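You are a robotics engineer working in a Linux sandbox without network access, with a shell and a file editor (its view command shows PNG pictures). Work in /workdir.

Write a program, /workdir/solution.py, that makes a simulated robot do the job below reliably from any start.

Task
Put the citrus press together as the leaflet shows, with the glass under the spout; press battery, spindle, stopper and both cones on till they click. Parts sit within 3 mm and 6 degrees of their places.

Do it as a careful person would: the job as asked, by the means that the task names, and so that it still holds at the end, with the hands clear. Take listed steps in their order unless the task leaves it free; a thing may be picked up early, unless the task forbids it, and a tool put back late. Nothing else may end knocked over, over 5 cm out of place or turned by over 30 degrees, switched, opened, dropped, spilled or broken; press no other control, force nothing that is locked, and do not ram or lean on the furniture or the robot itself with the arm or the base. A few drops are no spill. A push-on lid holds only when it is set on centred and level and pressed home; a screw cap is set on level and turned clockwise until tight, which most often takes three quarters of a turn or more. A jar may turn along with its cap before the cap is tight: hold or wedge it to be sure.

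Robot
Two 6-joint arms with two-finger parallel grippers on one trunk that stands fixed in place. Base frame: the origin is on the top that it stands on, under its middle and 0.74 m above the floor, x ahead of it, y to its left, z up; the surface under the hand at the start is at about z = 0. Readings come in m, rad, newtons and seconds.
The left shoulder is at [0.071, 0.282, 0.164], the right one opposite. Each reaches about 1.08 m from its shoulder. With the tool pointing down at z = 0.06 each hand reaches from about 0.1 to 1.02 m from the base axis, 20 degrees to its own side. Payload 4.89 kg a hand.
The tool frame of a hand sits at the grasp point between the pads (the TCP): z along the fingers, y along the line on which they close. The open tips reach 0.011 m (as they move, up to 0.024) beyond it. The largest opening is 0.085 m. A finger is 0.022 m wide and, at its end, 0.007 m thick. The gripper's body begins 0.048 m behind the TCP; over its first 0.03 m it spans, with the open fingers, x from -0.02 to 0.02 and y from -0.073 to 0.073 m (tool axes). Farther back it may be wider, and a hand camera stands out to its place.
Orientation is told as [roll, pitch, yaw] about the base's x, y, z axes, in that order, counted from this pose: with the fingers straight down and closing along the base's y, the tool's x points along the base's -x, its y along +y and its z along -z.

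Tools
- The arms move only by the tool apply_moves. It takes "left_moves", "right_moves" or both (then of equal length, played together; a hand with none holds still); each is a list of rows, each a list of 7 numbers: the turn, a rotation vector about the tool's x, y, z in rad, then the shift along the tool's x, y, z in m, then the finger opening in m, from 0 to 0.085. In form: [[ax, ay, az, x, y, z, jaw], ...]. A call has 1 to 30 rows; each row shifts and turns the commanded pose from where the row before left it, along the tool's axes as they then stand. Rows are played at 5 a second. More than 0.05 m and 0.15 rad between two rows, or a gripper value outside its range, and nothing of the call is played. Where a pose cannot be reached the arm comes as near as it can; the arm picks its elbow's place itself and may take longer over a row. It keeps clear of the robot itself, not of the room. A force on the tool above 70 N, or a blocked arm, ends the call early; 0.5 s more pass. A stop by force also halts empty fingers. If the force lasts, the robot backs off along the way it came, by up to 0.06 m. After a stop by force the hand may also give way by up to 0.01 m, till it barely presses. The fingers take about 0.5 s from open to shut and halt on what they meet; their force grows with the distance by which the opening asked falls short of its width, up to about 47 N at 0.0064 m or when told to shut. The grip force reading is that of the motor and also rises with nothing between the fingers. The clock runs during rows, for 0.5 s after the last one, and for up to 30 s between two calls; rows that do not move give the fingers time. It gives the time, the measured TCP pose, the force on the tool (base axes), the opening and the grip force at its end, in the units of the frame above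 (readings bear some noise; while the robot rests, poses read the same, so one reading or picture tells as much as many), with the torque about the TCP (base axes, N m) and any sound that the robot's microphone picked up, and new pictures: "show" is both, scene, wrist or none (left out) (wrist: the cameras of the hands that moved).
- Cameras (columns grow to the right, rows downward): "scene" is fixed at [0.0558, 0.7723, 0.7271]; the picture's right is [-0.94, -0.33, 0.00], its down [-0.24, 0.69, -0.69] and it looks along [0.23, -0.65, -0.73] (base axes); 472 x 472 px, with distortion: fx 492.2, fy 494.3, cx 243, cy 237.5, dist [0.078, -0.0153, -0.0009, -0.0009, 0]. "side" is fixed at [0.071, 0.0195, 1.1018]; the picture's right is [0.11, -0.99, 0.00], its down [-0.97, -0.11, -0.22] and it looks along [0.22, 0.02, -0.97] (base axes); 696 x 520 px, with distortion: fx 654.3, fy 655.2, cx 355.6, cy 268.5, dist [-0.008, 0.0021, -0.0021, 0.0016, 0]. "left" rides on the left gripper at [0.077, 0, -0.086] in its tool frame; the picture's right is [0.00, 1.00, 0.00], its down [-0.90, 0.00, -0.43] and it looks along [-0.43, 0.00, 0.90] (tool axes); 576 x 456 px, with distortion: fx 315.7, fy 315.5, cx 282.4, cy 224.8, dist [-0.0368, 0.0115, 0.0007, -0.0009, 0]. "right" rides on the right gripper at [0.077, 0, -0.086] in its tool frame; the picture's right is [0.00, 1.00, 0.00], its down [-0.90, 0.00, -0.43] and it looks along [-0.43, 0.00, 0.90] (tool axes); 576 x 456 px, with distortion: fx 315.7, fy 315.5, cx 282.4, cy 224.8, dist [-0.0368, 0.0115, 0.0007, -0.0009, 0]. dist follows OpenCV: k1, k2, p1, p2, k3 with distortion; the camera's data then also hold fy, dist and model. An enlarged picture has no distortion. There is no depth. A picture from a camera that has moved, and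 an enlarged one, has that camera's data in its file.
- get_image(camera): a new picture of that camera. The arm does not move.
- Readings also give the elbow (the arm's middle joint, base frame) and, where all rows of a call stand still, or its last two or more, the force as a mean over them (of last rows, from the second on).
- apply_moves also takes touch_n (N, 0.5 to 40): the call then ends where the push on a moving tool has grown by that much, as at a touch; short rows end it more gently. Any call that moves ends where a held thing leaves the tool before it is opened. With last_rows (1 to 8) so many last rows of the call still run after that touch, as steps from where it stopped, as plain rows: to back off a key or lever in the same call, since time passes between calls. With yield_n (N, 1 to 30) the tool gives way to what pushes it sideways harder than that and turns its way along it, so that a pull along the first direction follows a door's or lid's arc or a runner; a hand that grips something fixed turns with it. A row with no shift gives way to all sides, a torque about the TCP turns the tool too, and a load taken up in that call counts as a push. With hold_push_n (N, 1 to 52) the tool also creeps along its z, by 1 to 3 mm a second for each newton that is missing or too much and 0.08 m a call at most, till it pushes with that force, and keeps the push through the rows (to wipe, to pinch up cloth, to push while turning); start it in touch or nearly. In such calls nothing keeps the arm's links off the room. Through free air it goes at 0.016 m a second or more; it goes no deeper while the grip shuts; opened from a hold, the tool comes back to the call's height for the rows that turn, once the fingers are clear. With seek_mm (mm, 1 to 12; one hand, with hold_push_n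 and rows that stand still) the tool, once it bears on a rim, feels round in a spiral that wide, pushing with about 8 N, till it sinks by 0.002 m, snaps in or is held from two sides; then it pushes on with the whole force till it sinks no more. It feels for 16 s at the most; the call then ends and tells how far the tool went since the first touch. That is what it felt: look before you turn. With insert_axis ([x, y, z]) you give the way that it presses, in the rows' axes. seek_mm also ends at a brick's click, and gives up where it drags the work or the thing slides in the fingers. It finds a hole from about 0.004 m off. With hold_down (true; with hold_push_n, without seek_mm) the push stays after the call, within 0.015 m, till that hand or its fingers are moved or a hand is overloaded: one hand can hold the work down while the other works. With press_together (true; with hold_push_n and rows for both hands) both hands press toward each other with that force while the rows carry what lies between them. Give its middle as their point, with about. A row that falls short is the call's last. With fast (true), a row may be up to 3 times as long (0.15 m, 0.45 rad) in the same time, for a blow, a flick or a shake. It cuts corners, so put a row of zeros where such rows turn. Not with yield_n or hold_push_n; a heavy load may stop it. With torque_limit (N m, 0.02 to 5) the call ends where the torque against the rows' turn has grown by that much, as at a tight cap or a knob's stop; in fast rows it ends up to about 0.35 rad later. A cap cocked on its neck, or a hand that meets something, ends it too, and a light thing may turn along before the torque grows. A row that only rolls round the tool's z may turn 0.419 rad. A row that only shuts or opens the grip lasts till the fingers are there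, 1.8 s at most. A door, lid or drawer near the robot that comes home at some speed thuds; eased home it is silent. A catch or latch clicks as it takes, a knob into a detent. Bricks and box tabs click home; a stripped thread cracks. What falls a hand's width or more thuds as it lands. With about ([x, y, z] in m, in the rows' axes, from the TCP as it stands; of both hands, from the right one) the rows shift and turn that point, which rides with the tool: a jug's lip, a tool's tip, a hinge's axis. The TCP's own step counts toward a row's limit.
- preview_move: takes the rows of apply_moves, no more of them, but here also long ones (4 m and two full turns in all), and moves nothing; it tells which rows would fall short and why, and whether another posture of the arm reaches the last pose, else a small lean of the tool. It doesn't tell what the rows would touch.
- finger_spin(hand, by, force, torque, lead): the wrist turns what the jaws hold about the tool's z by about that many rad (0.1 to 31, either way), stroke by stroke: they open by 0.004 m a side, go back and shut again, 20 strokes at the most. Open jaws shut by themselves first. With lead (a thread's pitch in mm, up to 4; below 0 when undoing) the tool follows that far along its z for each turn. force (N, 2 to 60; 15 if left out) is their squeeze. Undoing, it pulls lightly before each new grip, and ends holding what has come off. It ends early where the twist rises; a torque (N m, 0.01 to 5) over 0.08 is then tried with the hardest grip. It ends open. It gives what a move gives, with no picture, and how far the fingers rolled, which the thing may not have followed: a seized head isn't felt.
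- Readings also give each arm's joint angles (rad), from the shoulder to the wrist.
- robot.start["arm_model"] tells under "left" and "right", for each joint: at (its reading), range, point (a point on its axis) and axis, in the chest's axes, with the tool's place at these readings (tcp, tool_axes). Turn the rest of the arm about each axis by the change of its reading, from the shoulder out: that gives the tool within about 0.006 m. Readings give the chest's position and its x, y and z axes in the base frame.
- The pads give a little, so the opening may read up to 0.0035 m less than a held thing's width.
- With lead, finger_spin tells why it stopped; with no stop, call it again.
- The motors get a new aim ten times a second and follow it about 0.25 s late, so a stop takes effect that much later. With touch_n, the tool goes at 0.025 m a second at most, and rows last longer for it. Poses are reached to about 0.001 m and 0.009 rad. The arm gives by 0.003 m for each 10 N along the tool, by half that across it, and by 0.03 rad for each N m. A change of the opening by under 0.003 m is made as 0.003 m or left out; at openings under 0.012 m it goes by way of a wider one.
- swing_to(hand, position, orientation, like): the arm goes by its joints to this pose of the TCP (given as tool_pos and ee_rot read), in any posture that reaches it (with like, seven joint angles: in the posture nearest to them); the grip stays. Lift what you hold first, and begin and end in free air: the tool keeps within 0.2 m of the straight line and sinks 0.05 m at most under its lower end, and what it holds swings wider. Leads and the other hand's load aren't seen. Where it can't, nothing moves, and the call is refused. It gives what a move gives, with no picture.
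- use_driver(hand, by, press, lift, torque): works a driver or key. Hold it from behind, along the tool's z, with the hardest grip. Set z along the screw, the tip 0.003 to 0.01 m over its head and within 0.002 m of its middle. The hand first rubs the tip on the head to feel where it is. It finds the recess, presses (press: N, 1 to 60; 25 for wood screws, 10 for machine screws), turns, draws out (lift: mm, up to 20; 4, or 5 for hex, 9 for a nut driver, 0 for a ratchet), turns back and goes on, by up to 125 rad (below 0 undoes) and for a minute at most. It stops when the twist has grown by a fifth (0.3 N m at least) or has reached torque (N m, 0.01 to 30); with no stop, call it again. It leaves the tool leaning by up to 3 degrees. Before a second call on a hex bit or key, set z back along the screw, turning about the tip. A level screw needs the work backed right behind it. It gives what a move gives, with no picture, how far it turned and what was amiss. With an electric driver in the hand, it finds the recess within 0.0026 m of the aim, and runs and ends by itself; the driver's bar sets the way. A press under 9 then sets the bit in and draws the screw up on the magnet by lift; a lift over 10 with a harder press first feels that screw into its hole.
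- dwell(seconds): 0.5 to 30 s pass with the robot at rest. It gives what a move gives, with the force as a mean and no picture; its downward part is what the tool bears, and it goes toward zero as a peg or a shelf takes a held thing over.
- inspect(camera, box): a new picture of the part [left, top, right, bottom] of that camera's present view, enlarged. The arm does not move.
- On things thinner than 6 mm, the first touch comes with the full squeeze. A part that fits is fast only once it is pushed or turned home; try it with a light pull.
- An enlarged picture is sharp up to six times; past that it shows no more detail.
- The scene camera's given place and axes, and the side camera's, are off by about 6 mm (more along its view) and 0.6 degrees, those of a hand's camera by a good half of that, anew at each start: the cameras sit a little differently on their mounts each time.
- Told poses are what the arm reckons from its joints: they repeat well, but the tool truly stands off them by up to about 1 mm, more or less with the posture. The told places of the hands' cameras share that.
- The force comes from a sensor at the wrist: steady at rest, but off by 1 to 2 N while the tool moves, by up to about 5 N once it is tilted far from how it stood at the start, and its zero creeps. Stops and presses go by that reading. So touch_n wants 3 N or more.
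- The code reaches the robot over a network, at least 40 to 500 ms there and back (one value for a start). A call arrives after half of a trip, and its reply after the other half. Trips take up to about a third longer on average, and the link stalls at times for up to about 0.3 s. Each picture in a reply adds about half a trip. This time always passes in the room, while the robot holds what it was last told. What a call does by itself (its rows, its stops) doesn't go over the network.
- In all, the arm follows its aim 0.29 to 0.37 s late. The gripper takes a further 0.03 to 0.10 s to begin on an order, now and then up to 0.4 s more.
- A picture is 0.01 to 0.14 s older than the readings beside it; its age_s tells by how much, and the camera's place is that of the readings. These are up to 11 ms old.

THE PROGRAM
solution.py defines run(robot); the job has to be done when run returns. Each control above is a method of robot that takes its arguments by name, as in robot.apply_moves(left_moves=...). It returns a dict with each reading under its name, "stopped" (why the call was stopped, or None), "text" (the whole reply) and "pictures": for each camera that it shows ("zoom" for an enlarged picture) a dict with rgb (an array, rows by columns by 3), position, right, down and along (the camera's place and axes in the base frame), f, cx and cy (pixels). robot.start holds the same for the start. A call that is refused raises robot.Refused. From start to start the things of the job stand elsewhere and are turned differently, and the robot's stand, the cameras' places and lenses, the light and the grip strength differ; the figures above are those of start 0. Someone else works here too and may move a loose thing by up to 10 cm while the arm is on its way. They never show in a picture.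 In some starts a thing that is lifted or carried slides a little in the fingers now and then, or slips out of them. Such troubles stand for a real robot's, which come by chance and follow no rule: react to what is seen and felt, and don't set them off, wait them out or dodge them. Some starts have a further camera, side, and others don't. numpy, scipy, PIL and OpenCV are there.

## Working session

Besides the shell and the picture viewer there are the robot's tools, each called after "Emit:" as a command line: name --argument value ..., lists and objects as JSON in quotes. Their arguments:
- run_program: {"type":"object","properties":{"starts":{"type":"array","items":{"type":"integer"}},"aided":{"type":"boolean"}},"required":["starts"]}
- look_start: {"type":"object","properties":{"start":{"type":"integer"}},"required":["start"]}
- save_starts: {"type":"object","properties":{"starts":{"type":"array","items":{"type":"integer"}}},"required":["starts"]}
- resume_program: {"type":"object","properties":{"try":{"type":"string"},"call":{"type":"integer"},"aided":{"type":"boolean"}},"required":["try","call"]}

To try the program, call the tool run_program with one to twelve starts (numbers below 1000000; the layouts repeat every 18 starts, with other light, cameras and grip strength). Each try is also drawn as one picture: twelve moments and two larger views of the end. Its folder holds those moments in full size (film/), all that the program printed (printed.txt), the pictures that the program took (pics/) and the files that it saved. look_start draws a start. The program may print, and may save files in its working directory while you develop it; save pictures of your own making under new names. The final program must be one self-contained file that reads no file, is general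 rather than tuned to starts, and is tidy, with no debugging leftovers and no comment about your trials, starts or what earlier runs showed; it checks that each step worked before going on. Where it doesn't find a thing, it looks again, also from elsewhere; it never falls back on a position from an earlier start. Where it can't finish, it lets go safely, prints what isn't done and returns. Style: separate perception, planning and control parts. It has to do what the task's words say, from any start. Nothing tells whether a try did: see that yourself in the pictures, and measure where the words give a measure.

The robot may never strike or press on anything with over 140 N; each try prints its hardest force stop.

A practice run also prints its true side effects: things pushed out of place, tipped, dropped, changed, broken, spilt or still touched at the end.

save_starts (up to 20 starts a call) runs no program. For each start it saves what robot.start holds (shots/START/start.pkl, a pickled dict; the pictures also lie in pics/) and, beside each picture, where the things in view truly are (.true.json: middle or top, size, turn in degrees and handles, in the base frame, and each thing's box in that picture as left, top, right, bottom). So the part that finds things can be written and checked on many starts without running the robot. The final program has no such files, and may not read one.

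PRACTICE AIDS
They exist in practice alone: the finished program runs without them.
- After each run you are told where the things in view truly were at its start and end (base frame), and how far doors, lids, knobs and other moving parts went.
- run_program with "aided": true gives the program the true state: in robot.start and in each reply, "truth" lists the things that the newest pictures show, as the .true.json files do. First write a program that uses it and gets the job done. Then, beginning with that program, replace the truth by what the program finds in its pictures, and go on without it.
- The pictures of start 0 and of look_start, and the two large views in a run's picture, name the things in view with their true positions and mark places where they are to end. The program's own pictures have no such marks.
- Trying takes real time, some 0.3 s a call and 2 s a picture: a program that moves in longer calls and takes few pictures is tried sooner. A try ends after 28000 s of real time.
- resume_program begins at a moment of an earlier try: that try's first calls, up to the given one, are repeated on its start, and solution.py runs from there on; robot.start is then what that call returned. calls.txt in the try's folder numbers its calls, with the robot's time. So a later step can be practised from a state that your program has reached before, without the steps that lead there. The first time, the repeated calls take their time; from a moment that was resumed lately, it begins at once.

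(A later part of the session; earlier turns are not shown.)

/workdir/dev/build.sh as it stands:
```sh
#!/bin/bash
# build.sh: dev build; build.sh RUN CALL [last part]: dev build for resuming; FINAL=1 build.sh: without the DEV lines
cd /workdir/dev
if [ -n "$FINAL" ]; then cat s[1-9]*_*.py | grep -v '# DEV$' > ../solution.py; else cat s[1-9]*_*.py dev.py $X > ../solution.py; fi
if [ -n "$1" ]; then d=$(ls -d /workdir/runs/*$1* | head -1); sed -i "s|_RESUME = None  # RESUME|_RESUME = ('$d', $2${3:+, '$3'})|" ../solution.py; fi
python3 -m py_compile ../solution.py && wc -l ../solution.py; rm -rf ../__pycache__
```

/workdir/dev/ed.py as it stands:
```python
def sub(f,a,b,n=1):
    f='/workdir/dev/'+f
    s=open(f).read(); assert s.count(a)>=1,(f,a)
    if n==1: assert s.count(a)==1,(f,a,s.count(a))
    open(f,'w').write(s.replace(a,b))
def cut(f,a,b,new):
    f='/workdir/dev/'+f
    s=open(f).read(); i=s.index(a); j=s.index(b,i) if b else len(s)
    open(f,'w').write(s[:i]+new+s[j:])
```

```bash
cd /workdir; cat dev/s5_control.py dev/s6_scout.py dev/dev.py
```

```text
# ======================================================================================
# Control: the arms with their grippers and cameras
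# ======================================================================================

class Setback(Exception):
    """A step didn't go as planned; it may be tried again."""


class Arm:
    ROW_SHIFT, ROW_TURN = 0.048, 0.145

    def __init__(self, robot, hand, chain):
        self.robot, self.hand, self.chain = robot, hand, chain
        self.mount, self.lens = Mount(), robot.start["pictures"][hand]
        self.picture_size = np.array(self.lens["rgb"].shape[1::-1], float)
        self.jaw, self.load = JAW_MAX, None
        self.heard_click = False
        self.note(robot.start)
        self.aim = self.pose

    def note(self, reply):
        turn = Rotation.from_euler("xyz", reply[f"{self.hand}_ee_rot"]).as_matrix()
        self.pose = frame(reply[f"{self.hand}_tool_pos"], turn @ DOWN)
        self.joints = np.delete(np.array(reply[f"{self.hand}_joint angles"], float), 2)
        self.force = np.array(reply[f"{self.hand}_force"], float)
        self.opening, self.squeeze = reply[f"{self.hand}_opening"], reply[f"{self.hand}_grip_force"]
        self.heard_click |= any(word in str(reply.get("heard")) for word in ("snap", "click"))
        return reply

    def play(self, poses, **options):
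        """Command a run of tool poses, one a row. Returns why it was stopped, or None."""
        for first in range(0, len(poses), 30):
            rows = []
            for pose in poses[first:first + 30]:
                step = inv(self.aim) @ pose
                rows.append([*rotvec(step[:3, :3]).tolist(), *step[:3, 3].tolist(), float(self.jaw)])
                self.aim = pose
            reply = self.note(self.robot.apply_moves(**{f"{self.hand}_moves": rows}, **options))
            trace(self, rows, options, reply)  # DEV
            if "left the tool" in str(reply["stopped"]):
                self.load = None
            distance, angle = gap(self.aim, self.pose)
            if reply["stopped"] or distance > 0.02 or angle > 0.1:
                self.aim = self.pose
                return reply["stopped"] or "the arm fell short"
        return None

    def line(self, goal, step=ROW_SHIFT, **options):
        distance, angle = gap(self.aim, goal)
        count = max(1, math.ceil(distance / step), math.ceil(angle / self.ROW_TURN))
        return self.play([between(self.aim, goal, (k + 1) / count) for k in range(count)], **options)

    def feel(self, goal, force=6.0, step=5 * MM):
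        """Go straight to goal, slowly, and stop at a touch."""
        return self.line(goal, step, touch_n=force)

    def push_down(self, force, **options):
        """Bear straight down with a force, from a touch."""
        return self.play([self.aim] * 4, hold_push_n=force, insert_axis=(-self.aim[2, :3]).tolist(), **options)

    def follow(self, postures, goal):
        """Go through postures by the joints and end at the tool pose goal."""
        corners = [self.joints, *postures]
        fine = self.chain.forward(np.concatenate([np.linspace(a, b, 2 + int(np.abs(b - a).max() / 0.008))
                                                  for a, b in zip(corners, corners[1:])]))
        poses = [self.aim]
        for last, pose in zip(fine, [*fine[1:], goal]):
            distance, angle = gap(poses[-1], pose)
            if distance > self.ROW_SHIFT or angle > self.ROW_TURN:
                poses.append(last)
        return self.play(poses[1:] + [goal])

    def set_jaw(self, opening):
        self.jaw = min(max(opening, 0.0), JAW_MAX)
        return self.play([self.aim] * 2)

    def rest(self):
        """Stand still until the readings are steady."""
        self.play([self.aim] * 2)
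        self.aim = self.pose

    def grips(self, grip):
        """Whether the fingers bear on something as wide as this grip."""
        return self.squeeze > 6 and self.opening > 1.5 * MM and abs(self.opening - grip.width * MM) < 4.5 * MM

    def picture(self, low, high, masked):
        """An enlarged picture that holds the pixels from low to high."""
        span = self.picture_size * max(((high - low) / self.picture_size).max(), 0.25)
        corner = np.clip((low + high - span) / 2, 0, self.picture_size - span)
        reply = self.robot.inspect(camera=self.hand, box=[int(v) for v in (*corner, *(corner + span))])
        return View(reply["pictures"]["zoom"], self.mount, self.pose, masked)

    def look_wide(self):
        """A picture of all that the fingers leave open."""
        self.rest()
        masked = [(finger_shape(self.opening), self.pose)]
        if self.load:
            masked.append((self.load.part.shape, self.pose @ self.load.in_tool))
        return self.picture(self.picture_size * [0.16, 0], self.picture_size * [0.83, 0.667], masked)

    def look(self, points, fingers_masked=True):
        """A picture that just holds these points."""
        self.rest()
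        local = apply(inv(self.pose @ self.mount.pose), points)
        pixels = local[:, :2] / np.maximum(local[:, 2:], 0.02) * self.lens["f"] + [self.lens["cx"], self.lens["cy"]]
        low, high = np.clip([pixels.min(0) - 22, pixels.max(0) + 22], 0, self.picture_size)
        return self.picture(low, high, [(finger_shape(self.opening), self.pose)] * fingers_masked)


class Rig:
    """Both arms, and their moves through free air. One works while the other is parked."""

    def __init__(self, robot, world):
        self.planner = Planner(world, robot.start)
        self.arms = {hand: Arm(robot, hand, self.planner.chains[hand]) for hand in HANDS}

    @property
    def loaded(self):
        """The arm that holds a part, or None."""
        return next((arm for arm in self.arms.values() if arm.load), None)

    def go(self, arm, goal):
        other = self.arms[other_hand(arm.hand)]
        posture = arm.chain.inverse(goal)[0]
        route = None if np.isnan(posture[0]) else self.planner.route(
            arm.hand, arm.joints, posture, arm.opening, arm.load, other.joints)
        if route is None:
            raise Setback("there is no free way for the arm")
        stop = arm.follow(route, goal)
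        if stop:
            raise Setback(stop)

    def unfold(self):
        """Take both arms from where they start, high over the table, to their parking places."""
        for arm in self.arms.values():
            arm.line(shifted(arm.pose, 0.1 * Z))
        for arm in self.arms.values():
            arm.follow([PARKED], arm.chain.forward(PARKED)[0])

    def park(self, arm):
        if effort(arm.joints, PARKED) > 0.1:
            self.go(arm, arm.chain.forward(PARKED)[0])

    def take_turn(self, hand):
        self.park(self.arms[other_hand(hand)])
        return self.arms[hand]


# ======================================================================================
# Looking round: where to take pictures, and what they tell of the table
# ======================================================================================

# Where the left camera looks for an overview: y of the target, azimuth, elevation, distance.
STATIONS = ((0.26, 180, 85, 0.48), (0.26, 105, 73, 0.47), (0.26, 265, 62, 0.47), (0.26, 180, 106, 0.48),
            (0.0, 180, 80, 0.48), (0.0, 92, 60, 0.47))
SEARCH_ORDER = ("small cone", "large cone", "battery", "seal ring", "stopper", "collector", "sieve", "drip dish",
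                "dust cover", "spindle", "glass")


class Scout:
    def __init__(self, rig, world):
        self.rig, self.world = rig, world
        self.surveys = 0

    def overview(self, hand):
        """Wide pictures of one half of the table and its middle, from other places each time."""
        arm, side, views = self.rig.take_turn(hand), 1 if hand == "left" else -1, []
        if not arm.load:
            arm.jaw = JAW_MAX
        veer, nearer = ((0, 0), (25, 0.05), (-25, 0.08))[self.surveys % 3]
        for y, azimuth, elevation, distance in STATIONS:
            target = np.array([0.32, y if side > 0 or not y else -y - 0.07, 0])
            tool = looking_at(target, side * math.radians(azimuth + veer), math.radians(elevation), distance - nearer)
            if self.rig.planner.posture_slack(hand, tool, self.world.obstacles())[1][0] > 0:
                self.rig.go(arm, tool)
                views.append(arm.look_wide())
                if not arm.mount.anchored and not arm.load:
                    arm.mount.anchor(arm.look(apply(arm.pose, PAD_EDGES.points), fingers_masked=False))
        if not self.surveys:
            arm.mount.align(views)
        return views

    def survey(self):
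        """Look over the whole table and bring all that is known of it up to date."""
        world = self.world
        views = [view for hand in HANDS for view in self.overview(hand)]
        keep(views, "survey")  # DEV
        self.surveys += 1
        base = Fit(frame(), 0.0) if world.base is None else fit(BASE, world.base, views, LEVEL, world.hiders(BASE))
        if base.score < 1.5 * SURE:
            base = max(base, find_base(views), key=lambda f: f.score)
        log("base", base.score, where(base.pose))  # DEV
        if base.score < SURE:
            raise Setback("the base isn't to be seen")
        world.base = base.pose
        world.boards = find_boards(views, world.press())
        world.leaflet = find_leaflet(views, world.press())
        world.right_end = min([world.right_end, find_right_end(views) + 0.012]
                              + [board[1, 3] - 0.36 for board in world.boards])
        earlier, world.loose = world.loose, {}
        for name, pose in earlier.items():
            found = settle(PART[name], pose, views, world.hiders())
            if found.score > 1.25 * SURE:
                world.loose[name] = found.pose
        held = self.rig.loaded.load.part.name if self.rig.loaded else None
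        for name in SEARCH_ORDER:
            if name == "spindle":
                world.sockets = []
                world.sockets = find_sockets(views, world.hiders(), world.boards)
            if name != held and name not in world.loose and name not in world.fitted:
                found = find_part(PART[name], views, world.hiders())
                log(name, found.score, where(found.pose))  # DEV
                if found.score > 0.7 * SURE:
                    world.loose[name] = found.pose
        world.current = True

    def examine(self, arm, shape, pose, count=2, distance=0.19):
        """Close pictures of a shape from different sides."""
        views = []
        for tool in self.rig.planner.viewpoints(arm.hand, arm.joints, shape, pose, count, distance + shape.radius / 2,
                                                arm.opening, self.world.hiders(shape)):
            self.rig.go(arm, tool)
            views.append(arm.look(apply(pose, shape.points)))
        return views

    def search(self, arm, part, place):
        """Look for a part round the place where it last was, and on the press. Tells whether it was found."""
        world, reach = self.world, 0.14
        patch = Shape(cylinder(reach / MM, 0, 40))
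        views = self.examine(arm, patch, frame([*place[:2], 0]), 3, 0.26)
        found = find_part(part, views, world.hiders(), around(place, reach + 0.02))
        if found.score < 1.25 * SURE and np.linalg.norm(world.base[:2, 3] - place[:2]) < reach:
            found = max(found, self.on_the_press(part, views), key=lambda f: f.score)
        log("search", found.score, where(found.pose))  # DEV
        snap(views, [(part.shape, found.pose)], part.name + " search")  # DEV
        if found.score > SURE and misplacement(part, inv(world.base) @ found.pose)[0] < 8 * MM:
            world.fitted[part.name] = inv(world.base) @ found.pose
        elif found.score > SURE:
            world.loose[part.name] = found.pose
        return found.score > SURE

    def on_the_press(self, part, views):
        """The best guess at a part that has fallen into its seat, or onto the press."""
        world, hiders = self.world, self.world.hiders()
        seat = seat_pose(part, world.base)
        fits = [fit(part.shape, shifted(seat, share * part.entry * MM * Z), views, ASKEW, hiders) for share in (0, 0.5, 1)]
        tops = [PART[name].seat[2] + 3 for name in ("collector", "sieve") if name in world.fitted]
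        floors = [((0, 0, max(tops + [100])), 0.06), ((100, 0, 21 if "glass" in world.fitted else 14), 0.035)]
        for middle, reach in floors:
            middle = apply(world.base, np.array(middle) * MM)
            fits.append(find_part(part, views, hiders, around(middle, reach), middle[2]))
        return max(fits, key=lambda f: f.score)

    def follow_base(self, views, hiders=()):
        """Measure the base anew in pictures that show some of it."""
        world = self.world
        found = refit(BASE, world.base, views, freedom((1.5, 1.5, 1), (0, 0, 0.7)), freedom((6, 6, 1), (0, 0, 4)),
                      [*world.hiders(BASE), *hiders])
        log("base", found.score, found.count, change(world.base, found.pose))  # DEV
        if found.count > 20 and found.score < 0.7 * SURE:
            world.current = False
            raise Setback("the base isn't where it was")
        world.base = found.pose

    def follow_load(self, arm, view):
        """Measure anew how the part lies in the fingers."""
        load, axes = arm.load, view.tool[:3, :3]
        found = refit(load.part.shape, view.tool @ load.in_tool, [view], freedom((1, 0.6, 0.7), (1, 2, 1), axes),
                      freedom((5, 1, 5), (3, 10, 4), axes))
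        log("in hand", found.score, found.count, change(load.in_tool, inv(view.tool) @ found.pose))  # DEV
        if found.score > 0.7 * SURE:
            load.in_tool = inv(view.tool) @ found.pose
        elif not arm.grips(load.transfer.grip):
            snap([view], [(load.part.shape, found.pose)], "lost")  # DEV
            arm.load = None
            raise Setback("it is no longer in the hand")

    def seat(self, part, views, hiders):
        """The part's seat, centred on the part that takes it as the views show that."""
        world = self.world
        self.follow_base(views, hiders)
        seat = seat_pose(part, world.base)
        if part.onto == "base":
            return seat
        taker = PART[part.onto]
        found = fit(taker.shape, world.base @ world.fitted[taker.name], views, freedom((1, 1, 0.5), (0, 0, 1)),
                    [*world.hiders(taker.shape), *hiders])
        log(taker.name, found.score, found.count, change(world.base @ world.fitted[taker.name], found.pose))  # DEV
        if found.score > SURE:
            seat[:2, 3] = apply(found.pose, (np.array(part.seat) - taker.seat) * MM)[:2]
        return seat

    def check_fitted(self, arm, part):
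        """Measure how a part sits on the press. Tells whether it is there at all."""
        world = self.world
        seat = frame(np.array(part.seat) * MM)
        shown = Shape(cylinder(max(part.shape.radius / MM, 45), 0, part.height / MM), clear=(0,))
        views = self.examine(arm, shown, world.base @ seat)
        self.follow_base(views)
        hiders = world.hiders(part.shape)
        found = refit(part.shape, world.base @ world.fitted[part.name], views, freedom((1, 1, 2), (1, 1, 2)),
                      freedom((4, 4, 6), (7, 7, 5)), hiders)
        world.fitted[part.name] = inv(world.base) @ found.pose
        log("seated", found.score, where(world.fitted[part.name]))  # DEV
        snap(views, [(part.shape, found.pose), (BASE, world.base)], part.name + " seated")  # DEV
        return found.score > 0.8 * SURE


import pickle, os, time as _time
np.set_printoptions(precision=2, suppress=True, linewidth=170)
_LOG = open("log.txt", "w", buffering=1); _TR = open("trace.txt", "w", buffering=1); _N = [0, 0, 0.0]; _T0 = _time.time()
_KEPT = open("kept.pkl", "wb"); _CK = open("states.pkl", "wb"); _RESUME = None  # RESUME
class Counting:
    def __init__(s, robot):
        s.robot = robot; s.start = robot.start; s.Refused = robot.Refused
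        if _RESUME:
            s.saved = next(st for st in reversed(unpickle(_RESUME[0] + "/states.pkl")) if st["call"] == _RESUME[1])
            s.start = {**s.saved["start"], **{k: v for k, v in robot.start.items() if k != "pictures"}}; _N[1] = _RESUME[1]
            if "left_tool_pos" not in robot.start: s.start.update(s.saved["reply"])
    def __getattr__(s, k):
        def call(**a):
            r = getattr(s.robot, k)(**a); _N[1] += 1
            if "left_tool_pos" in r: s.reply = {k: v for k, v in r.items() if k.startswith(("left_", "right_"))}
            return r
        return call
def unpickle(f):
    out = []
    with open(f, "rb") as h:
        try:
            while True: out.append(pickle.load(h))
        except (EOFError, pickle.UnpicklingError): return out
def checkpoint(job):
    robot = job.rig.arms["left"].robot; arms = {}
    for h, a in job.rig.arms.items():
        l = a.load
        arms[h] = dict(mount=a.mount.pose, anchored=a.mount.anchored, jaw=a.jaw, aim=a.aim, load=l and dict(
            name=l.part.name, in_tool=l.in_tool, planned=l.planned,
            transfer={**l.transfer.__dict__, "grip": l.part.grips.index(l.transfer.grip)}))
    start = {k: v for k, v in robot.start.items() if k != "pictures"}
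    start["pictures"] = {h: {**robot.start["pictures"][h], "rgb": np.zeros(robot.start["pictures"][h]["rgb"].shape[:2] + (0,))} for h in HANDS}
    pickle.dump(dict(call=_N[1], start=start, reply=getattr(robot, "reply", {}), world=job.world.__dict__, arms=arms, done=job.done, surveys=job.scout.surveys,
                     last=job.last_seen and (job.last_seen[0].hand, job.last_seen[1])), _CK); _CK.flush(); log("@")
def restore(job):
    if not _RESUME: return
    st = job.rig.arms["left"].robot.saved; job.world.__dict__.update(st["world"]); job.done = st["done"]; job.scout.surveys = st["surveys"]
    job.last_seen = st["last"] and (job.rig.arms[st["last"][0]], st["last"][1]); job.rig.unfold = lambda: None
    for h, d in st["arms"].items():
        a = job.rig.arms[h]; a.mount.pose, a.mount.anchored, a.jaw, a.aim = d["mount"], d["anchored"], d["jaw"], d["aim"]; l = d["load"]
        if l:
            p = PART[l["name"]]
            a.load = Load(p, l["in_tool"], Transfer(**{**l["transfer"], "grip": p.grips[l["transfer"]["grip"]]}), l["planned"])
    if len(_RESUME) > 2:
        globals()["PARTS"] = PARTS[:[p.name for p in PARTS].index(_RESUME[2]) + 1]
def log(*a):
    print("%4d %5.0f" % (_N[1], _N[2]), *["%.2f" % x if isinstance(x, (float, np.floating)) else x for x in a], file=_LOG)
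def trace(arm, rows, options, reply):
    _N[2] = reply["time"]
    extra = {k: v for k, v in reply.items() if not k.startswith(("left", "right", "chest", "stopped ")) and k not in ("text", "pictures", "time") and v is not None}
    if "stopped" in extra: extra["stopped"] = extra["stopped"].replace("the force on the tool changed by as much as was asked; the commanded pose now lies on the row's line, as far along as the tool got", "touch")
    print(_N[1], arm.hand, len(rows), {k: v for k, v in options.items() if k != "insert_axis"}, "jaw %.1f open %.1f grip %.0f" % (arm.jaw / MM, arm.opening / MM, reply[arm.hand + "_grip_force"]),
          "pos", arm.pose[:3, 3] / MM, "err", (arm.pose - arm.aim)[:3, 3] / MM, "F", arm.force, extra or "", file=_TR)
def where(p): return "%s tilt %.1f yaw %.1f" % ((p[:3, 3] / MM).round(1), np.degrees(angle_between(p[:3, 2], Z)), np.degrees(heading(p[:3, 0])))
def change(a, b): return "d%s r%s" % (((b - a)[:3, 3] / MM).round(1), np.degrees(rotvec(b[:3, :3] @ a[:3, :3].T)).round(1))
def show_transfer(t): return "%s %.1f w%d open %.0f tilt %.0f/%.0f %s" % (t.hand, t.cost, t.grip.width, t.opening / MM, np.degrees(np.arccos(min(1, -t.pick[2, 2]))), np.degrees(np.arccos(min(1, -t.place[2, 2]))), "seat" if t.rest is None else "rest " + where(t.rest))
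def keep(views, label, things=()):
    pickle.dump(dict(label=label, call=_N[1], things=[(next((p.name for p in PART.values() if p.shape is s), "base" if s is BASE else "?"), T) for s, T in things],
                     views=[dict(png=cv2.imencode(".png", v.rgb)[1], f=v.focal, c=v.centre, mount=v.mount.pose, tool=v.tool, open=cv2.imencode(".png", v.open_area)[1]) for v in views]), _KEPT); _KEPT.flush()
def snap(views, things, label):
    keep(views, label, things)
    for v in views:
        im = v.rgb.copy(); im[v.open_area == 0] = im[v.open_area == 0] * 0.8 + [30, 0, 30]
        for sh, T in things:
            for p in v.outline(sh, T, max(0.0012, sh.radius / 35), [t for t in things if t[0] is not sh]).pixels:
                cv2.circle(im, (int(p[0] * 8), int(p[1] * 8)), 6, (0, 255, 0), -1, cv2.LINE_AA, 3)
        _N[0] += 1; cv2.imwrite("v%03d_%d_%s.jpg" % (_N[0], _N[1], label.replace(" ", "_")), im[::-1, ::-1, ::-1])
def finish_dev(job):
    log("real time", _time.time() - _T0)
```

```bash
cd /workdir; cat dev/s3_perception.py
```

```text
# ======================================================================================
# Perception: pictures of the hand cameras, and shapes fitted to their edges
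# ======================================================================================

def ramp(values, start, end):
    return np.clip((values - start) / (end - start), 0, 1)


# How much a pixel is of a colour, from its log brightness and its log red and log blue over green.
TINTS = {
    "red": lambda light, r, b: ramp(r + b, 0.15, 0.55),
    "yellow": lambda light, r, b: ramp(b, -0.5, -0.75) * ramp(r + 0.31 * b, 0.06, -0.06),
    "orange": lambda light, r, b: ramp(b, -0.5, -0.7) * ramp(r + 0.31 * b, -0.06, 0.06),
    "blue": lambda light, r, b: ramp(b - r, 0.36, 0.56),
    "dark": lambda light, r, b: ramp(light - np.median(light), 0.3, -0.3) * ramp(b - r, 0.56, 0.36),
    "plain": lambda light, r, b: ramp(b - r, -0.34, -0.16),
}
VIVID = ("red", "yellow", "orange", "blue")


def sample(image, pixels):
    """The image's values at an array of pixel places."""
    flat = np.float32(pixels).reshape(-1, pixels.shape[-2], 2)
    values = cv2.remap(image, flat, None, cv2.INTER_LINEAR, borderMode=cv2.BORDER_REPLICATE)
    return values.reshape(*pixels.shape[:-1], *image.shape[2:])


def edge_energy(tensor, normals):
    """From a structure tensor: the squared contrast across an edge with this normal, and along it."""
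    nx, ny = normals[..., 0], normals[..., 1]
    across = tensor[..., 0] * nx * nx + 2 * tensor[..., 1] * nx * ny + tensor[..., 2] * ny * ny
    return across, tensor[..., 0] + tensor[..., 2] - across


class Mount:
    """How a hand's camera truly sits on the tool."""

    def __init__(self):
        self.pose = CAMERA_MOUNT
        self.anchored = False

    def anchor(self, view):
        """Shift the camera so that it sees the open fingers' pads where they are."""
        axes = view.pose[:3, :3]
        starts = [Fit(shifted(view.tool, along * MM * axes[:, 2]), 0) for along in (0, -7, 7)]
        found = best_fit(PAD_EDGES, starts, [view], freedom((3, 3, 4), (0.3, 0.3, 0.3), axes))
        log("pads", found.score, change(frame(), inv(view.tool) @ found.pose))  # DEV
        if found.score > 0.65:
            self.pose, self.anchored = inv(found.pose) @ view.pose, True

    def align(self, views):
        """Turn the camera about the pads so that the rays to matching features meet."""
        finder, matcher = cv2.SIFT_create(2500, contrastThreshold=0.012), cv2.BFMatcher()
        features = []
        for view in views:
            points, codes = finder.detectAndCompute(cv2.cvtColor(view.rgb, cv2.COLOR_RGB2GRAY), view.open_area)
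            if len(points) > 10:
                pixels = np.array([point.pt for point in points]) - 0.25
                features.append((view, np.c_[(pixels - view.centre) / view.focal, np.ones(len(pixels))], codes))

        def meet(mount, a, b, rays_a, rays_b):
            a, b = a.tool @ mount, b.tool @ mount
            rays_a, rays_b = rays_a @ a[:3, :3].T, rays_b @ b[:3, :3].T
            sides = np.stack([rays_a, -rays_b, unit(np.cross(rays_a, rays_b))], 2)
            lengths = np.linalg.inv(sides) @ (b[:3, 3] - a[:3, 3])
            return lengths[:, 2] / MM, a[:3, 3] + rays_a * lengths[:, :1]

        pairs = []
        for k, (a, rays_a, codes_a) in enumerate(features):
            for b, rays_b, codes_b in features[:k]:
                found = [m for m, n in matcher.knnMatch(codes_a, codes_b, 2) if m.distance < 0.75 * n.distance]
                if len(found) >= 6 and gap(a.tool, b.tool)[0] > 0.03:
                    first, second = rays_a[[m.queryIdx for m in found]], rays_b[[m.trainIdx for m in found]]
                    misses, places = meet(self.pose, a, b, first, second)
                    keep = np.flatnonzero((np.abs(misses) < 12) & (np.abs(places[:, 2] - 0.05) < 0.08))[:80]
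                    pairs.append((a, b, first[keep], second[keep]))
        if sum(len(pair[2]) for pair in pairs) < 30:
            return

        def mount(v):
            play = 0.1 * MM if self.anchored else 3 * MM
            return shifted(turned(self.pose, v[3:] * 0.006, PAD_EDGES.middle), v[:3] * play)

        def misfit(v):
            return np.concatenate([meet(mount(v), *pair)[0] for pair in pairs] + [0.3 * v])

        rough = least_squares(misfit, np.zeros(6), loss="soft_l1", f_scale=1.0)
        fine = least_squares(misfit, rough.x, loss="cauchy", f_scale=0.4)
        log("align", len(fine.fun), np.median(np.abs(fine.fun)), change(CAMERA_MOUNT, mount(fine.x)))  # DEV
        self.pose = mount(fine.x)


@dataclass
class Outline:
    """Where a shape's edges should lie in a picture."""
    places: np.ndarray
    pixels: np.ndarray
    normals: np.ndarray         # outward, in the picture
    outward: np.ndarray         # the same directions in space
    grain: np.ndarray           # the size of a pixel there
    owners: np.ndarray


class View:
    """An undistorted picture of a hand's camera. masked: what rides with the tool and hides the view."""

    BINS = 8

    def __init__(self, picture, mount, tool, masked):
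        self.rgb, self.mount = np.ascontiguousarray(picture["rgb"]), mount
        self.focal, self.centre = picture["f"], np.array([picture["cx"], picture["cy"]])
        self.size = np.array(self.rgb.shape[1::-1])
        self.tool, self.masked = tool, masked
        self.tint_maps = {}

    @property
    def pose(self):
        return self.tool @ self.mount.pose

    def project(self, points):
        local = apply(inv(self.pose), points)
        depth = np.maximum(local[..., 2:], 0.01)
        return local[..., :2] / depth * self.focal + self.centre, depth[..., 0]

    def index(self, pixels):
        """Where pixels lie in a flattened picture; those outside go to its border."""
        columns, rows = (np.clip(pixels[..., k] + 0.5, 0, self.size[k] - 1).astype(np.int32) for k in (0, 1))
        return rows * int(self.size[0]) + columns

    def shows(self, pixels):
        """Which pixels are in the picture and not on the fingers."""
        return self.open_area.ravel()[self.index(pixels)] > 0

    def covered_by(self, things):
        """The pixels that these shapes, taken solid by solid as convex, may cover."""
        mask = np.zeros(self.rgb.shape[:2], np.uint8)
        for shape, pose in things:
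            for solid in shape.solids:
                pixels = np.clip(self.project(apply(pose, solid.corners()))[0], -1e4, 1e4)
                cv2.fillConvexPoly(mask, cv2.convexHull(pixels.astype(np.int32)), 255)
        return mask

    @cached_property
    def open_area(self):
        return np.pad(255 - self.covered_by(self.masked)[4:-4, 4:-4], 4)

    def unexplained(self, known):
        """The open part of the picture that none of the known things covers."""
        return (self.open_area > 0) & (cv2.dilate(self.covered_by(known), None, iterations=2) == 0)

    @cached_property
    def tensor(self):
        tone = cv2.GaussianBlur(np.log(np.float32(self.rgb) + 25), (0, 0), 0.7)
        light = tone.mean(2, keepdims=True)
        tone = np.concatenate([light, 1.2 * (tone - light)], 2)
        dx, dy = (cv2.Scharr(tone, -1, *order, scale=1 / 32) for order in ((1, 0), (0, 1)))
        tensor = np.stack([(dx * dx).sum(2), (dx * dy).sum(2), (dy * dy).sum(2)], 2)
        return tensor / (4 * np.median(tensor[..., 0] + tensor[..., 2]) + 2e-5)

    @cached_property
    def responses(self):
        """For each direction of the normal, how plainly an edge runs within a few pixels."""
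        tensor, layers = cv2.GaussianBlur(self.tensor, (0, 0), 1.0), []
        for angle in np.arange(self.BINS) * np.pi / self.BINS:
            across, along = edge_energy(tensor, np.float32([math.cos(angle), math.sin(angle)]))
            layer = np.maximum(across - 2 * along, 0) / (across + along + 1)
            layers.append(cv2.GaussianBlur(cv2.dilate(layer, np.ones((3, 3))), (0, 0), 1.0))
        return np.uint8(255 * np.array(layers))

    @cached_property
    def colours(self):
        tone = np.log(cv2.GaussianBlur(np.float32(self.rgb), (0, 0), 1.0) + 6)
        return tone.mean(2), tone[..., 0] - tone[..., 1], tone[..., 2] - tone[..., 1]

    @cached_property
    def gleam(self):
        """How much each pixel lies on a narrow streak that is whiter than what lies beside it."""
        size = int(np.clip(0.016 * self.focal * -self.pose[2, 2] / self.pose[2, 3], 7, 61))
        blue = np.log(cv2.GaussianBlur(np.float32(self.rgb[..., 2]), (0, 0), size / 16) + 6)
        disc = cv2.getStructuringElement(cv2.MORPH_ELLIPSE, (size, size))
        return cv2.dilate(ramp(cv2.morphologyEx(blue, cv2.MORPH_TOPHAT, disc), 0.1, 0.35), np.ones((size // 4,) * 2))

    def tint(self, name):
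        if name not in self.tint_maps:
            self.tint_maps[name] = np.float32(TINTS[name](*self.colours))
        return self.tint_maps[name]

    def outline(self, shape, pose, spacing, hiders=()):
        eye = self.pose[:3, 3]
        places, tangents, normals, owners = shape.outline(apply(inv(pose), eye), spacing)
        places, tangents, normals = apply(pose, places), tangents @ pose[:3, :3].T, normals @ pose[:3, :3].T
        pixels, depth = self.project(places)
        keep = self.shows(pixels)
        for other, at in hiders:
            rays, centre = unit(eye - places), apply(at, other.middle) - places
            near = np.flatnonzero(keep & (np.linalg.norm(np.cross(rays, centre), axis=1) < other.radius))
            if len(near):
                lifted = places[near] + 1.0 * MM * rays[near] + 0.3 * MM * normals[near]
                keep[near] = ~other.hides(apply(inv(at), lifted), apply(inv(at), eye))
        outward = unit(np.cross(tangents, places - eye))
        outward *= np.where((outward * normals).sum(1) < 0, -1, 1)[:, None]
        across = unit(self.project(places + 0.1 * MM * outward)[0] - pixels)
        return Outline(*(a[keep] for a in (places, pixels, across, outward, depth / self.focal, owners)))

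    def colour_match(self, shape, outline, pixels, offset):
        """How well the colours on both sides of edges at pixels (..., outline points, 2) suit the shape."""
        match = np.ones(pixels.shape[:-1], np.float32)
        steps = outline.normals * np.maximum(offset / outline.grain, 2.5)[:, None]
        for owner, name in enumerate(shape.tints):
            own = outline.owners == owner
            if own.any():
                inner, outer = (sample(self.tint(name), pixels[..., own, :] + s * steps[own]) for s in (-1, 1))
                match[..., own] = 0.1 + 0.9 * np.maximum(inner - 0.6 * outer, 0)
        return match

    def edges_near(self, shape, outline, reach, most=6):
        """The strongest edges across each outline point: their offsets outward, and their strengths."""
        steps = np.arange(-1 - math.ceil(reach / outline.grain.min() / 0.7), 0)
        steps = 0.7 * np.r_[steps, 0, -steps[::-1]]
        pixels = outline.pixels + steps[:, None, None] * outline.normals
        sideways = 1.5 * outline.normals[:, ::-1] * [1, -1]
        tensor = sum(sample(self.tensor, pixels + s * sideways) for s in (-1, 0, 1)) / 3
        across, along = edge_energy(tensor, outline.normals)
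        before, here, after = np.sqrt(np.maximum([across[:-2], across[1:-1], across[2:]], 0))
        strength = (np.maximum(across - 2 * along, 0) / (across + along + 1))[1:-1]
        strength *= (here >= before) & (here > after) & self.shows(pixels[1:-1])
        strength *= self.colour_match(shape, outline, pixels[1:-1], MM + 3 * shape.flutes)
        offsets = steps[1:-1, None] + 0.35 * (before - after) / np.minimum(before - 2 * here + after, -1e-6)
        best = np.argsort(-strength, axis=0)[:most]
        return (np.take_along_axis(offsets, best, 0) * outline.grain).T, np.take_along_axis(strength, best, 0).T


@dataclass
class Fit:
    pose: np.ndarray
    score: float                # the share of the outline that lies on edges
    count: int = 0              # how many outline points were in view


def freedom(shift, turn, axes=np.eye(3)):
    """How far a pose may be off (one sigma) along and about these axes, as columns of twists."""
    twists = np.zeros((6, 6))
    twists[:3, :3], twists[3:, 3:] = axes * np.array(shift) * MM, axes * np.radians(turn)
    return twists[:, np.abs(twists).sum(0) > 0]


def fit(shape, start, views, twists, hiders=()):
    """The pose near start at which the shape's outline lies best on the edges of the views."""
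    middle = apply(start, shape.middle)
    spacing = np.clip(shape.radius / 14, 1 * MM, 8 * MM)
    sway = (np.linalg.norm(twists[:3], axis=0) + shape.radius * np.linalg.norm(twists[3:], axis=0)).max()
    free = twists.shape[1]
    state = np.zeros(free + 2 * len(views))     # the pose, then a slight shift of each picture
    random = np.random.default_rng(0)
    score, count = 0.0, 0

    def posed():
        twist = twists @ state[:free]
        return shifted(turned(start, twist[3:], middle), twist[:3])

    for reach, scatter in ((min(2 * sway, 16 * MM), 0.9), (min(sway, 5 * MM), 0.25), (1.5 * MM, 0)):
        pose, reach, blocks = posed(), max(reach, 1.5 * MM), []
        for k, view in enumerate(views):
            outline = view.outline(shape, pose, spacing, hiders)
            if len(outline.places) > 5:
                slopes = np.zeros((len(outline.places), len(state)))
                levers = np.cross(outline.places - apply(pose, shape.middle), outline.outward)
                slopes[:, :free] = np.c_[outline.outward, levers] @ twists
                here = slopes @ state
                slopes[:, free + 2 * k:free + 2 * k + 2] = outline.normals * 0.2 * MM * (len(views) > 1)
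                offsets, strengths = view.edges_near(shape, outline, reach + 2 * outline.grain.max())
                blocks.append((slopes, offsets + here[:, None], strengths, outline.grain))
        if not blocks:
            return Fit(start, 0.0)
        slopes, offsets, strengths, grain = (np.float32(np.concatenate(a)) for a in zip(*blocks))
        states = np.tile(state, (24 if scatter else 1, 1))
        states[1:, :free] += scatter * random.normal(size=(len(states) - 1, free))
        for tolerance in np.geomspace(max(reach / 6, 0.5 * MM), 0.3 * MM, 8):
            sigma = np.hypot(math.hypot(tolerance, shape.flutes), 0.7 * grain)
            misses = offsets - np.float32(states @ slopes.T)[..., None]
            votes = strengths * np.exp(-0.5 * (misses / sigma[:, None]) ** 2)
            total = votes.sum(2)
            weights = 0.3 * total / (total + 0.15) / sigma ** 2
            pull = weights * (votes * misses).sum(2) / (total + 1e-9)
            normal = (slopes.T * weights[:, None]) @ slopes + np.eye(len(state))
            states += np.linalg.solve(normal, (pull @ slopes - states)[..., None])[..., 0]
        support = votes.max(2).sum(1)
        best = np.argmax(support - 0.5 * (states ** 2).sum(1))
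        state, score, count = states[best], support[best] / len(slopes), len(slopes)
    return Fit(posed(), float(score), count)


def refit(shape, start, views, tight, loose, hiders=()):
    """Fit a shape that has most likely stayed near start, but may have moved."""
    near, far = (fit(shape, start, views, twists, hiders) for twists in (tight, loose))
    return fit(shape, far.pose, views, tight, hiders) if far.score > 1.2 * near.score + 0.02 else near


def sweep(shape, poses, views, reach, step=3 * MM, masks=None):
    """Slide each pose over the table by up to reach. Returns the best of each, the best first.

    masks: for each view, the pixels that count.
    """
    ticks = np.arange(-reach, reach + step / 2, step)
    shifts = np.stack([*np.meshgrid(ticks, ticks), np.zeros((len(ticks),) * 2)], 2).reshape(-1, 3)
    spacing, found = np.clip(shape.radius / 7, 2 * MM, 20 * MM), []
    for pose in poses:
        total, count, most = np.zeros(len(shifts)), np.zeros(len(shifts)), 1
        for view, mask in zip(views, masks or [view.open_area > 0 for view in views]):
            pixel, depth = view.project(apply(pose, shape.middle))
            if (np.abs(pixel - view.size / 2) > view.size / 2 + 0.5 * shape.radius / depth * view.focal).any():
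                continue
            outline = view.outline(shape, pose, spacing)
            if len(outline.places) < 6:
                continue
            local = (np.float32(apply(inv(view.pose), outline.places)).T[:, None]
                     + np.float32(shifts @ view.pose[:3, :3]).T[..., None])
            pixels = np.moveaxis(local[:2] * (view.focal / local[2]) + np.float32(view.centre)[:, None, None], 0, 2)
            index = view.index(pixels)
            bins = np.round(np.arctan2(*outline.normals.T[::-1]) / np.pi * View.BINS).astype(int) % View.BINS
            counts = mask.ravel()[index]
            values = view.responses.ravel()[index + bins * mask.size] * counts
            if shape.tints:
                values = values * view.colour_match(shape, outline, pixels, 2.5 * MM)
            total, count, most = total + values.sum(1) / 255, count + counts.sum(1), max(most, len(bins))
        scores = total / (count + most + 10)
        found.append(Fit(shifted(pose, shifts[scores.argmax()]), scores.max()))
    return sorted(found, key=lambda f: -f.score)


def distinct(fits, shape, apart, most):
    """The best fits that lie apart from each other."""
    kept = []
    for one in sorted(fits, key=lambda f: -f.score):
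        middle = apply(one.pose, shape.middle)
        if len(kept) < most and all(np.linalg.norm(middle - apply(k.pose, shape.middle)) > apart for k in kept):
            kept.append(one)
    return kept


def grid(area, step):
    """Places on the table that cover area = (x from, x to, y from, y to)."""
    xs, ys = (np.arange(a + step / 2, b + step / 2, step) for a, b in (area[:2], area[2:]))
    return np.stack([*np.meshgrid(xs, ys, indexing="ij"), np.zeros((len(xs), len(ys)))], 2)


def peaks(views, layers, area, height, size, most):
    """The places at a height where the views agree that their layers are high over a patch of this size."""
    step = 3 * MM
    places = grid(area, step) + height * Z
    total, count = np.zeros(places.shape[:2]), np.zeros(places.shape[:2])
    for view, layer in zip(views, layers):
        pixels = view.project(places)[0]
        shown = view.shows(pixels)
        total += np.sqrt(cv2.GaussianBlur(sample(layer, pixels) * shown, (0, 0), size / 3 / step)) * shown
        count += shown
    level = cv2.GaussianBlur(total / (count + 0.7), (0, 0), 1.5)
    tops = (level == cv2.dilate(level, np.ones((11, 11)))) & (level > max(0.4 * level.max(), 0.03))
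    return list(places[tops][np.argsort(-level[tops])][:most])


def resting(shape, axes, place, floor):
    """The pose with these axes that is centred over place and has its lowest point on the floor."""
    origin = place - axes[:, 2] * shape.middle[2]
    return frame([*origin[:2], floor - (shape.points @ axes[2]).min()], axes)


def rest_axes(part, tilts, step):
    """The ways a part can lie on a level top with its axis at these tilts, every step degrees round."""
    found = []
    for tilt in tilts:
        upright = tilt in (0, 180)
        span = 360 if not upright else 360 // part.symmetry if part.symmetry else 1
        found += [Rotation.from_euler("yz", [tilt, yaw], degrees=True).as_matrix() for yaw in range(0, span, step)]
    return found


TABLE = (0.07, 0.58, -0.66, 0.62)       # where things may stand: x from, x to, y from, y to
LEVEL = freedom((3, 3, 2), (0, 0, 5))
ASKEW = freedom((3, 3, 3), (9, 9, 7))
SURE = 0.27                             # the least score at which a fit is believed


def around(place, reach):
    return (max(place[0] - reach, TABLE[0]), min(place[0] + reach, TABLE[1]), place[1] - reach, place[1] + reach)


def scan(shape, views, area, floor, yaws=(0,), most=4, tile=0.088, masks=None):
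    """The likeliest poses of an upright shape anywhere in the area."""
    poses = [resting(shape, rot(math.radians(yaw) * Z), place, floor)
             for place in grid(area, tile).reshape(-1, 3) for yaw in yaws]
    return distinct(sweep(shape, poses, views, tile / 2, 4 * MM, masks), shape, shape.radius / 2, most)


def best_fit(shape, starts, views, twists, hiders=()):
    fits = [fit(shape, start.pose, views, twists, hiders) for start in starts]
    return max(fits, key=lambda f: f.score, default=Fit(frame(), 0.0))


def find_base(views, area=TABLE):
    body = Shape(*BASE.solids[1:4])
    poses = [rough.pose @ frame(axes=rot(yaw * Z))
             for rough in scan(body, views, area, body.low[2], most=2) for yaw in np.radians(range(0, 360, 10))]
    return best_fit(BASE, sweep(BASE, poses, views, 3 * MM)[:3], views, LEVEL)


def find_boards(views, known):
    starts = scan(BOARD, views, (0.22, 0.44, -0.52, 0.5), 0, yaws=(-9, -3, 3, 9), tile=0.11)
    fits = distinct([fit(BOARD, s.pose, views, LEVEL, known) for s in starts], BOARD, 0.25, 2)
    return [f.pose for f in fits if f.score > SURE]


def in_the_open(shape, pose, views, masks):
    """The share of a shape that lies in the masks of the views, in the view where that is greatest."""
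    points = apply(pose, shape.points)
    return max(mask.flat[view.index(view.project(points)[0])].mean() for view, mask in zip(views, masks))


def find_sockets(views, known, boards):
    masks = [view.unexplained(known) for view in views]
    starts = [start for board in boards
              for start in scan(SOCKET, views, around(board[:3, 3], 0.13), BOARD_TOP, most=6, masks=masks)]
    fits = [fit(SOCKET, start.pose, views, LEVEL) for start in starts]
    fits = [f for f in fits if f.score > SURE and in_the_open(SOCKET, f.pose, views, masks) > 0.8]
    return [f.pose for f in distinct(fits, SOCKET, 0.03, 2)]


def find_leaflet(views, known):
    poses = [frame(place, rot(math.radians(yaw) * Z)) @ LEAFLET_UPRIGHT
             for place in grid((0.41, 0.62, -0.3, 0.3), 0.1).reshape(-1, 3) for yaw in (-8, -4, 0, 4, 8)]
    found = best_fit(LEAFLET, sweep(LEAFLET, poses, views, 0.05, 4 * MM)[:4], views, LEVEL, known)
    return found.pose if found.score > SURE else None


def find_right_end(views):
    """How far to the right the table's wood is seen to go."""
    places = grid((0.2, 0.56, -0.9, -0.5), 0.01)
    wood, seen = np.zeros((2, places.shape[1]))
    for view in views:
        pixels = view.project(places)[0]
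        seen += view.shows(pixels).sum(0)
        wood += (view.shows(pixels) & (sample(view.tint("plain"), pixels) < 0.5)).sum(0)
    return places[0, (seen >= 8) & (wood > 0.85 * seen), 1].min(initial=-0.5)


def settle(part, start, views, hiders=()):
    """Fit a loose part closely; it is taken to lie level unless a tilt fits clearly better."""
    askew = fit(part.shape, start, views, ASKEW, hiders)
    up = askew.pose[2, :3]
    options = [axes[2] for axes in rest_axes(part, part.rests + part.stopovers + (180,), 360)]
    if part.symmetry == 2:
        options += [option * [-1, -1, 1] for option in options]
    elif not part.symmetry:
        options = [[*(unit(up[:2]) * math.hypot(*option[:2])), option[2]] for option in options]
    nearest = max(options, key=lambda option: up @ option)
    levelled = turned(askew.pose, turn_between(askew.pose[:3, :3] @ nearest, Z), apply(askew.pose, part.shape.middle))
    level = fit(part.shape, levelled, views, LEVEL, hiders)
    return askew if askew.score > 1.08 * level.score else level


def gleams(points, views, masks):
    """Whether most of these points gleam, as far as they lie in the masks of the views."""
    indices = [view.index(view.project(points)[0]) for view in views]
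    values = np.concatenate([view.gleam.flat[k][mask.flat[k]] for view, mask, k in zip(views, masks, indices)])
    return values.sum() > 0.6 * len(values)


def find_part(part, views, known, area=TABLE, floor=6 * MM):
    """The best guess at a loose part that lies on a floor in the area. known: the other things there."""
    shape, masks = part.shape, None
    if shape.tints:
        layers = [view.tint(shape.tints[0]) * (view.covered_by([k for k in known if k[0] is LEAFLET]) == 0)
                  for view in views]
    else:
        masks = [view.unexplained(known if floor < BOARD_TOP else []) for view in views]
        layers = [np.float32(view.gleam if part.shiny else (view.responses.max(0) / 255) ** 3) * mask
                  for view, mask in zip(views, masks)]
    places = peaks(views, layers, area, floor + min(part.height / 2, 12 * MM), 0.02, 3 if shape.tints else 8)
    if not shape.tints and part.rests[0] == 0:
        places = [f.pose[:3, 3] for f in scan(shape, views, area, floor, masks=masks)] + places

    def plausible(pose):
        return (abs(apply(pose, shape.points)[:, 2].min() - floor) < 11 * MM
                and (masks is None or in_the_open(shape, pose, views, masks) > 0.6)
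                and (not part.shiny or gleams(apply(pose, along_line(0 * Z, part.height * Z, 3 * MM)), views, masks)))

    best = Fit(frame(), 0.0)
    for tilts, step, tried in ((part.rests, 15, places[:4 if part.rests[0] == 0 else None]),
                               (part.upsets + (15, 22), 30, places)):
        starts = []
        for place in tried:
            for tilt in tilts:
                poses = [resting(shape, axes, place, floor) for axes in rest_axes(part, [tilt], step)]
                starts += sweep(shape, poses, views, 15 * MM if step == 15 else 33 * MM, masks=masks)[:2]
        starts = sorted((f for f in starts if plausible(f.pose)), key=lambda f: -f.score)
        for start in starts[:5]:
            if start.score > 0.6 * starts[0].score:
                found = settle(part, start.pose, views, known)
                found.score += 0.1 * part.shiny
                if found.score > best.score and plausible(found.pose):
                    best = found
        if best.score > 1.25 * SURE:
            break
    return best


def misplacement(part, pose):
    """How far a part at a pose in the base's frame is off its seat: sideways, upward, and by what angle."""
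    if part.turns_over and pose[2, 2] < 0:
        pose = pose @ frame(part.height * Z, DOWN)
    offset = apply(pose, part.height / 2 * Z) - part.height / 2 * Z - np.array(part.seat) * MM
    span = 2 * np.pi / max(part.symmetry, 1)
    twist = abs((heading(pose[:3, 0]) + span / 2) % span - span / 2) if part.symmetry else 0.0
    return math.hypot(*offset[:2]), offset[2], math.degrees(math.hypot(angle_between(pose[:3, 2], Z), twist))
```

```bash
cd /workdir; dev/build.sh 019_start48 197 "collector"; ls runs | tail -8
```

```text
2268 ../solution.py
015_start42
016_start44
017_start42
018_start42
019_start47
019_start48
020_start47
021_start47
```

Emit:
resume_program --try "019_start48" --call 197

```text
start 48: the program crashed; ended at 481 s after 0 calls; force stops 0; side effects: none; picture: runs/022_start48/film.png
truly, at the start (base frame, m): citrus press base middle [0.322, 0.004, 0.053], turned 15.0 degrees; drip dish middle [0.243, -0.271, 0.015], turned -90.0 degrees; juice glass middle [0.442, -0.341, 0.044], turned 95.0 degrees; seal ring middle [0.207, 0.288, 0.01], turned 104.0 degrees; juice collector middle [0.38, 0.254, 0.025], turned 179.0 degrees; pulp sieve middle [0.37, 0.423, 0.022], turned -59.0 degrees; dust cover middle [0.396, -0.193, 0.039], turned -87.0 degrees; battery middle [0.343, -0.361, 0.018], turned -139.0 degrees; drive spindle middle [0.213, 0.184, 0.014], turned -163.0 degrees; spout stopper middle [0.225, 0.13, 0.012], turned 13.0 degrees; small cone middle [0.262, -0.188, 0.027], turned -87.0 degrees; large cone middle [0.365, -0.296, 0.032], turned -87.0 degrees; citrus press leaflet middle [0.611, 0.116, 0.133], turned -94.0 degrees; citrus press parts board middle [0.339, 0.31, 0.011], turned -91.0 degrees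; citrus press parts board middle [0.339, -0.282, 0.004], turned -87.0 degrees
truly, at the end (base frame, m): citrus press base middle [0.322, 0.004, 0.053], turned 15.0 degrees; drip dish middle [0.399, 0.025, 0.019], turned -73.0 degrees; juice glass middle [0.399, 0.025, 0.051], turned 153.0 degrees; seal ring middle [0.207, 0.288, 0.01], turned 104.0 degrees; juice collector middle [0.38, 0.254, 0.025], turned 179.0 degrees; pulp sieve middle [0.37, 0.423, 0.022], turned -59.0 degrees; dust cover middle [0.396, -0.193, 0.039], turned -87.0 degrees; battery middle [0.229, -0.022, 0.047], turned -164.0 degrees; drive spindle middle [0.302, -0.001, 0.119], turned -18.0 degrees; spout stopper middle [0.225, 0.13, 0.012], turned 13.0 degrees; small cone middle [0.262, -0.188, 0.027], turned -87.0 degrees; large cone middle [0.365, -0.296, 0.032], turned -87.0 degrees; citrus press parts board middle [0.339, -0.282, 0.004], turned -87.0 degrees; citrus press leaflet middle [0.611, 0.116, 0.133], turned -94.0 degrees; citrus press parts board middle [0.339, 0.31, 0.011], turned -91.0 degrees
Traceback (most recent call last):
  File "solution.py", line 2192, in run
    if not job.assemble(part):
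           ~~~~~~~~~~~~^^^^^^
  File "solution.py", line 2166, in assemble
    checkpoint(self)  # DEV
    ~~~~~~~~~~^^^^^^
  File "solution.py", line 2232, in checkpoint
    pickle.dump(dict(call=_N[1], start=start, reply=getattr(robot, "reply", {}), world=job.world.__dict__, arms=arms, done=job.done, surveys=job.scout.surveys,
    ~~~~~~~~~~~^^^^^^^^^^^^^^^^^^^^^^^^^^^^^^^^^^^^^^^^^^^^^^^^^^^^^^^^^^^^^^^^^^^^^^^^^^^^^^^^^^^^^^^^^^^^^^^^^^^^^^^^^^^^^^^^^^^^^^^^^^^^^^^^^^^^^^^^^^^^^^^^
AttributeError: Can't get local object 'Counting.__getattr__.<locals>.call'
```

```bash
cd /workdir/dev; python3 - <<'E'
from ed import *
sub('dev.py','s.robot = robot; s.start = robot.start; s.Refused = robot.Refused','s.robot = robot; s.start = robot.start; s.Refused = robot.Refused; s.reply = {k: v for k, v in robot.start.items() if k.startswith(("left_", "right_"))}')
E
cd ..; dev/build.sh 019_start48 197 "collector"
```

```text
2268 ../solution.py
```

Emit:
resume_program --try "019_start48" --call 197

```text
start 48: the program ran to its end; ended at 627 s after 70 calls; force stops 0; side effects: none; picture: runs/023_start48/film.png
truly, at the start (base frame, m): citrus press base middle [0.322, 0.004, 0.053], turned 15.0 degrees; drip dish middle [0.243, -0.271, 0.015], turned -90.0 degrees; juice glass middle [0.442, -0.341, 0.044], turned 95.0 degrees; seal ring middle [0.207, 0.288, 0.01], turned 104.0 degrees; juice collector middle [0.38, 0.254, 0.025], turned 179.0 degrees; pulp sieve middle [0.37, 0.423, 0.022], turned -59.0 degrees; dust cover middle [0.396, -0.193, 0.039], turned -87.0 degrees; battery middle [0.343, -0.361, 0.018], turned -139.0 degrees; drive spindle middle [0.213, 0.184, 0.014], turned -163.0 degrees; spout stopper middle [0.225, 0.13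, 0.012], turned 13.0 degrees; small cone middle [0.262, -0.188, 0.027], turned -87.0 degrees; large cone middle [0.365, -0.296, 0.032], turned -87.0 degrees; citrus press leaflet middle [0.611, 0.116, 0.133], turned -94.0 degrees; citrus press parts board middle [0.339, 0.31, 0.011], turned -91.0 degrees; citrus press parts board middle [0.339, -0.282, 0.004], turned -87.0 degrees
truly, at the end (base frame, m): citrus press base middle [0.322, 0.004, 0.053], turned 15.0 degrees; drip dish middle [0.399, 0.025, 0.019], turned -73.0 degrees; juice glass middle [0.399, 0.025, 0.051], turned 153.0 degrees; seal ring middle [0.302, -0.001, 0.105], turned 68.0 degrees; juice collector middle [0.318, 0.003, 0.117], turned 15.0 degrees; pulp sieve middle [0.37, 0.423, 0.022], turned -59.0 degrees; dust cover middle [0.396, -0.193, 0.039], turned -87.0 degrees; battery middle [0.229, -0.022, 0.047], turned -164.0 degrees; drive spindle middle [0.302, -0.001, 0.119], turned -18.0 degrees; spout stopper middle [0.225, 0.13, 0.012], turned 13.0 degrees; small cone middle [0.262, -0.188, 0.027], turned -87.0 degrees; large cone middle [0.365, -0.296, 0.032], turned -87.0 degrees
The press is put together.
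```

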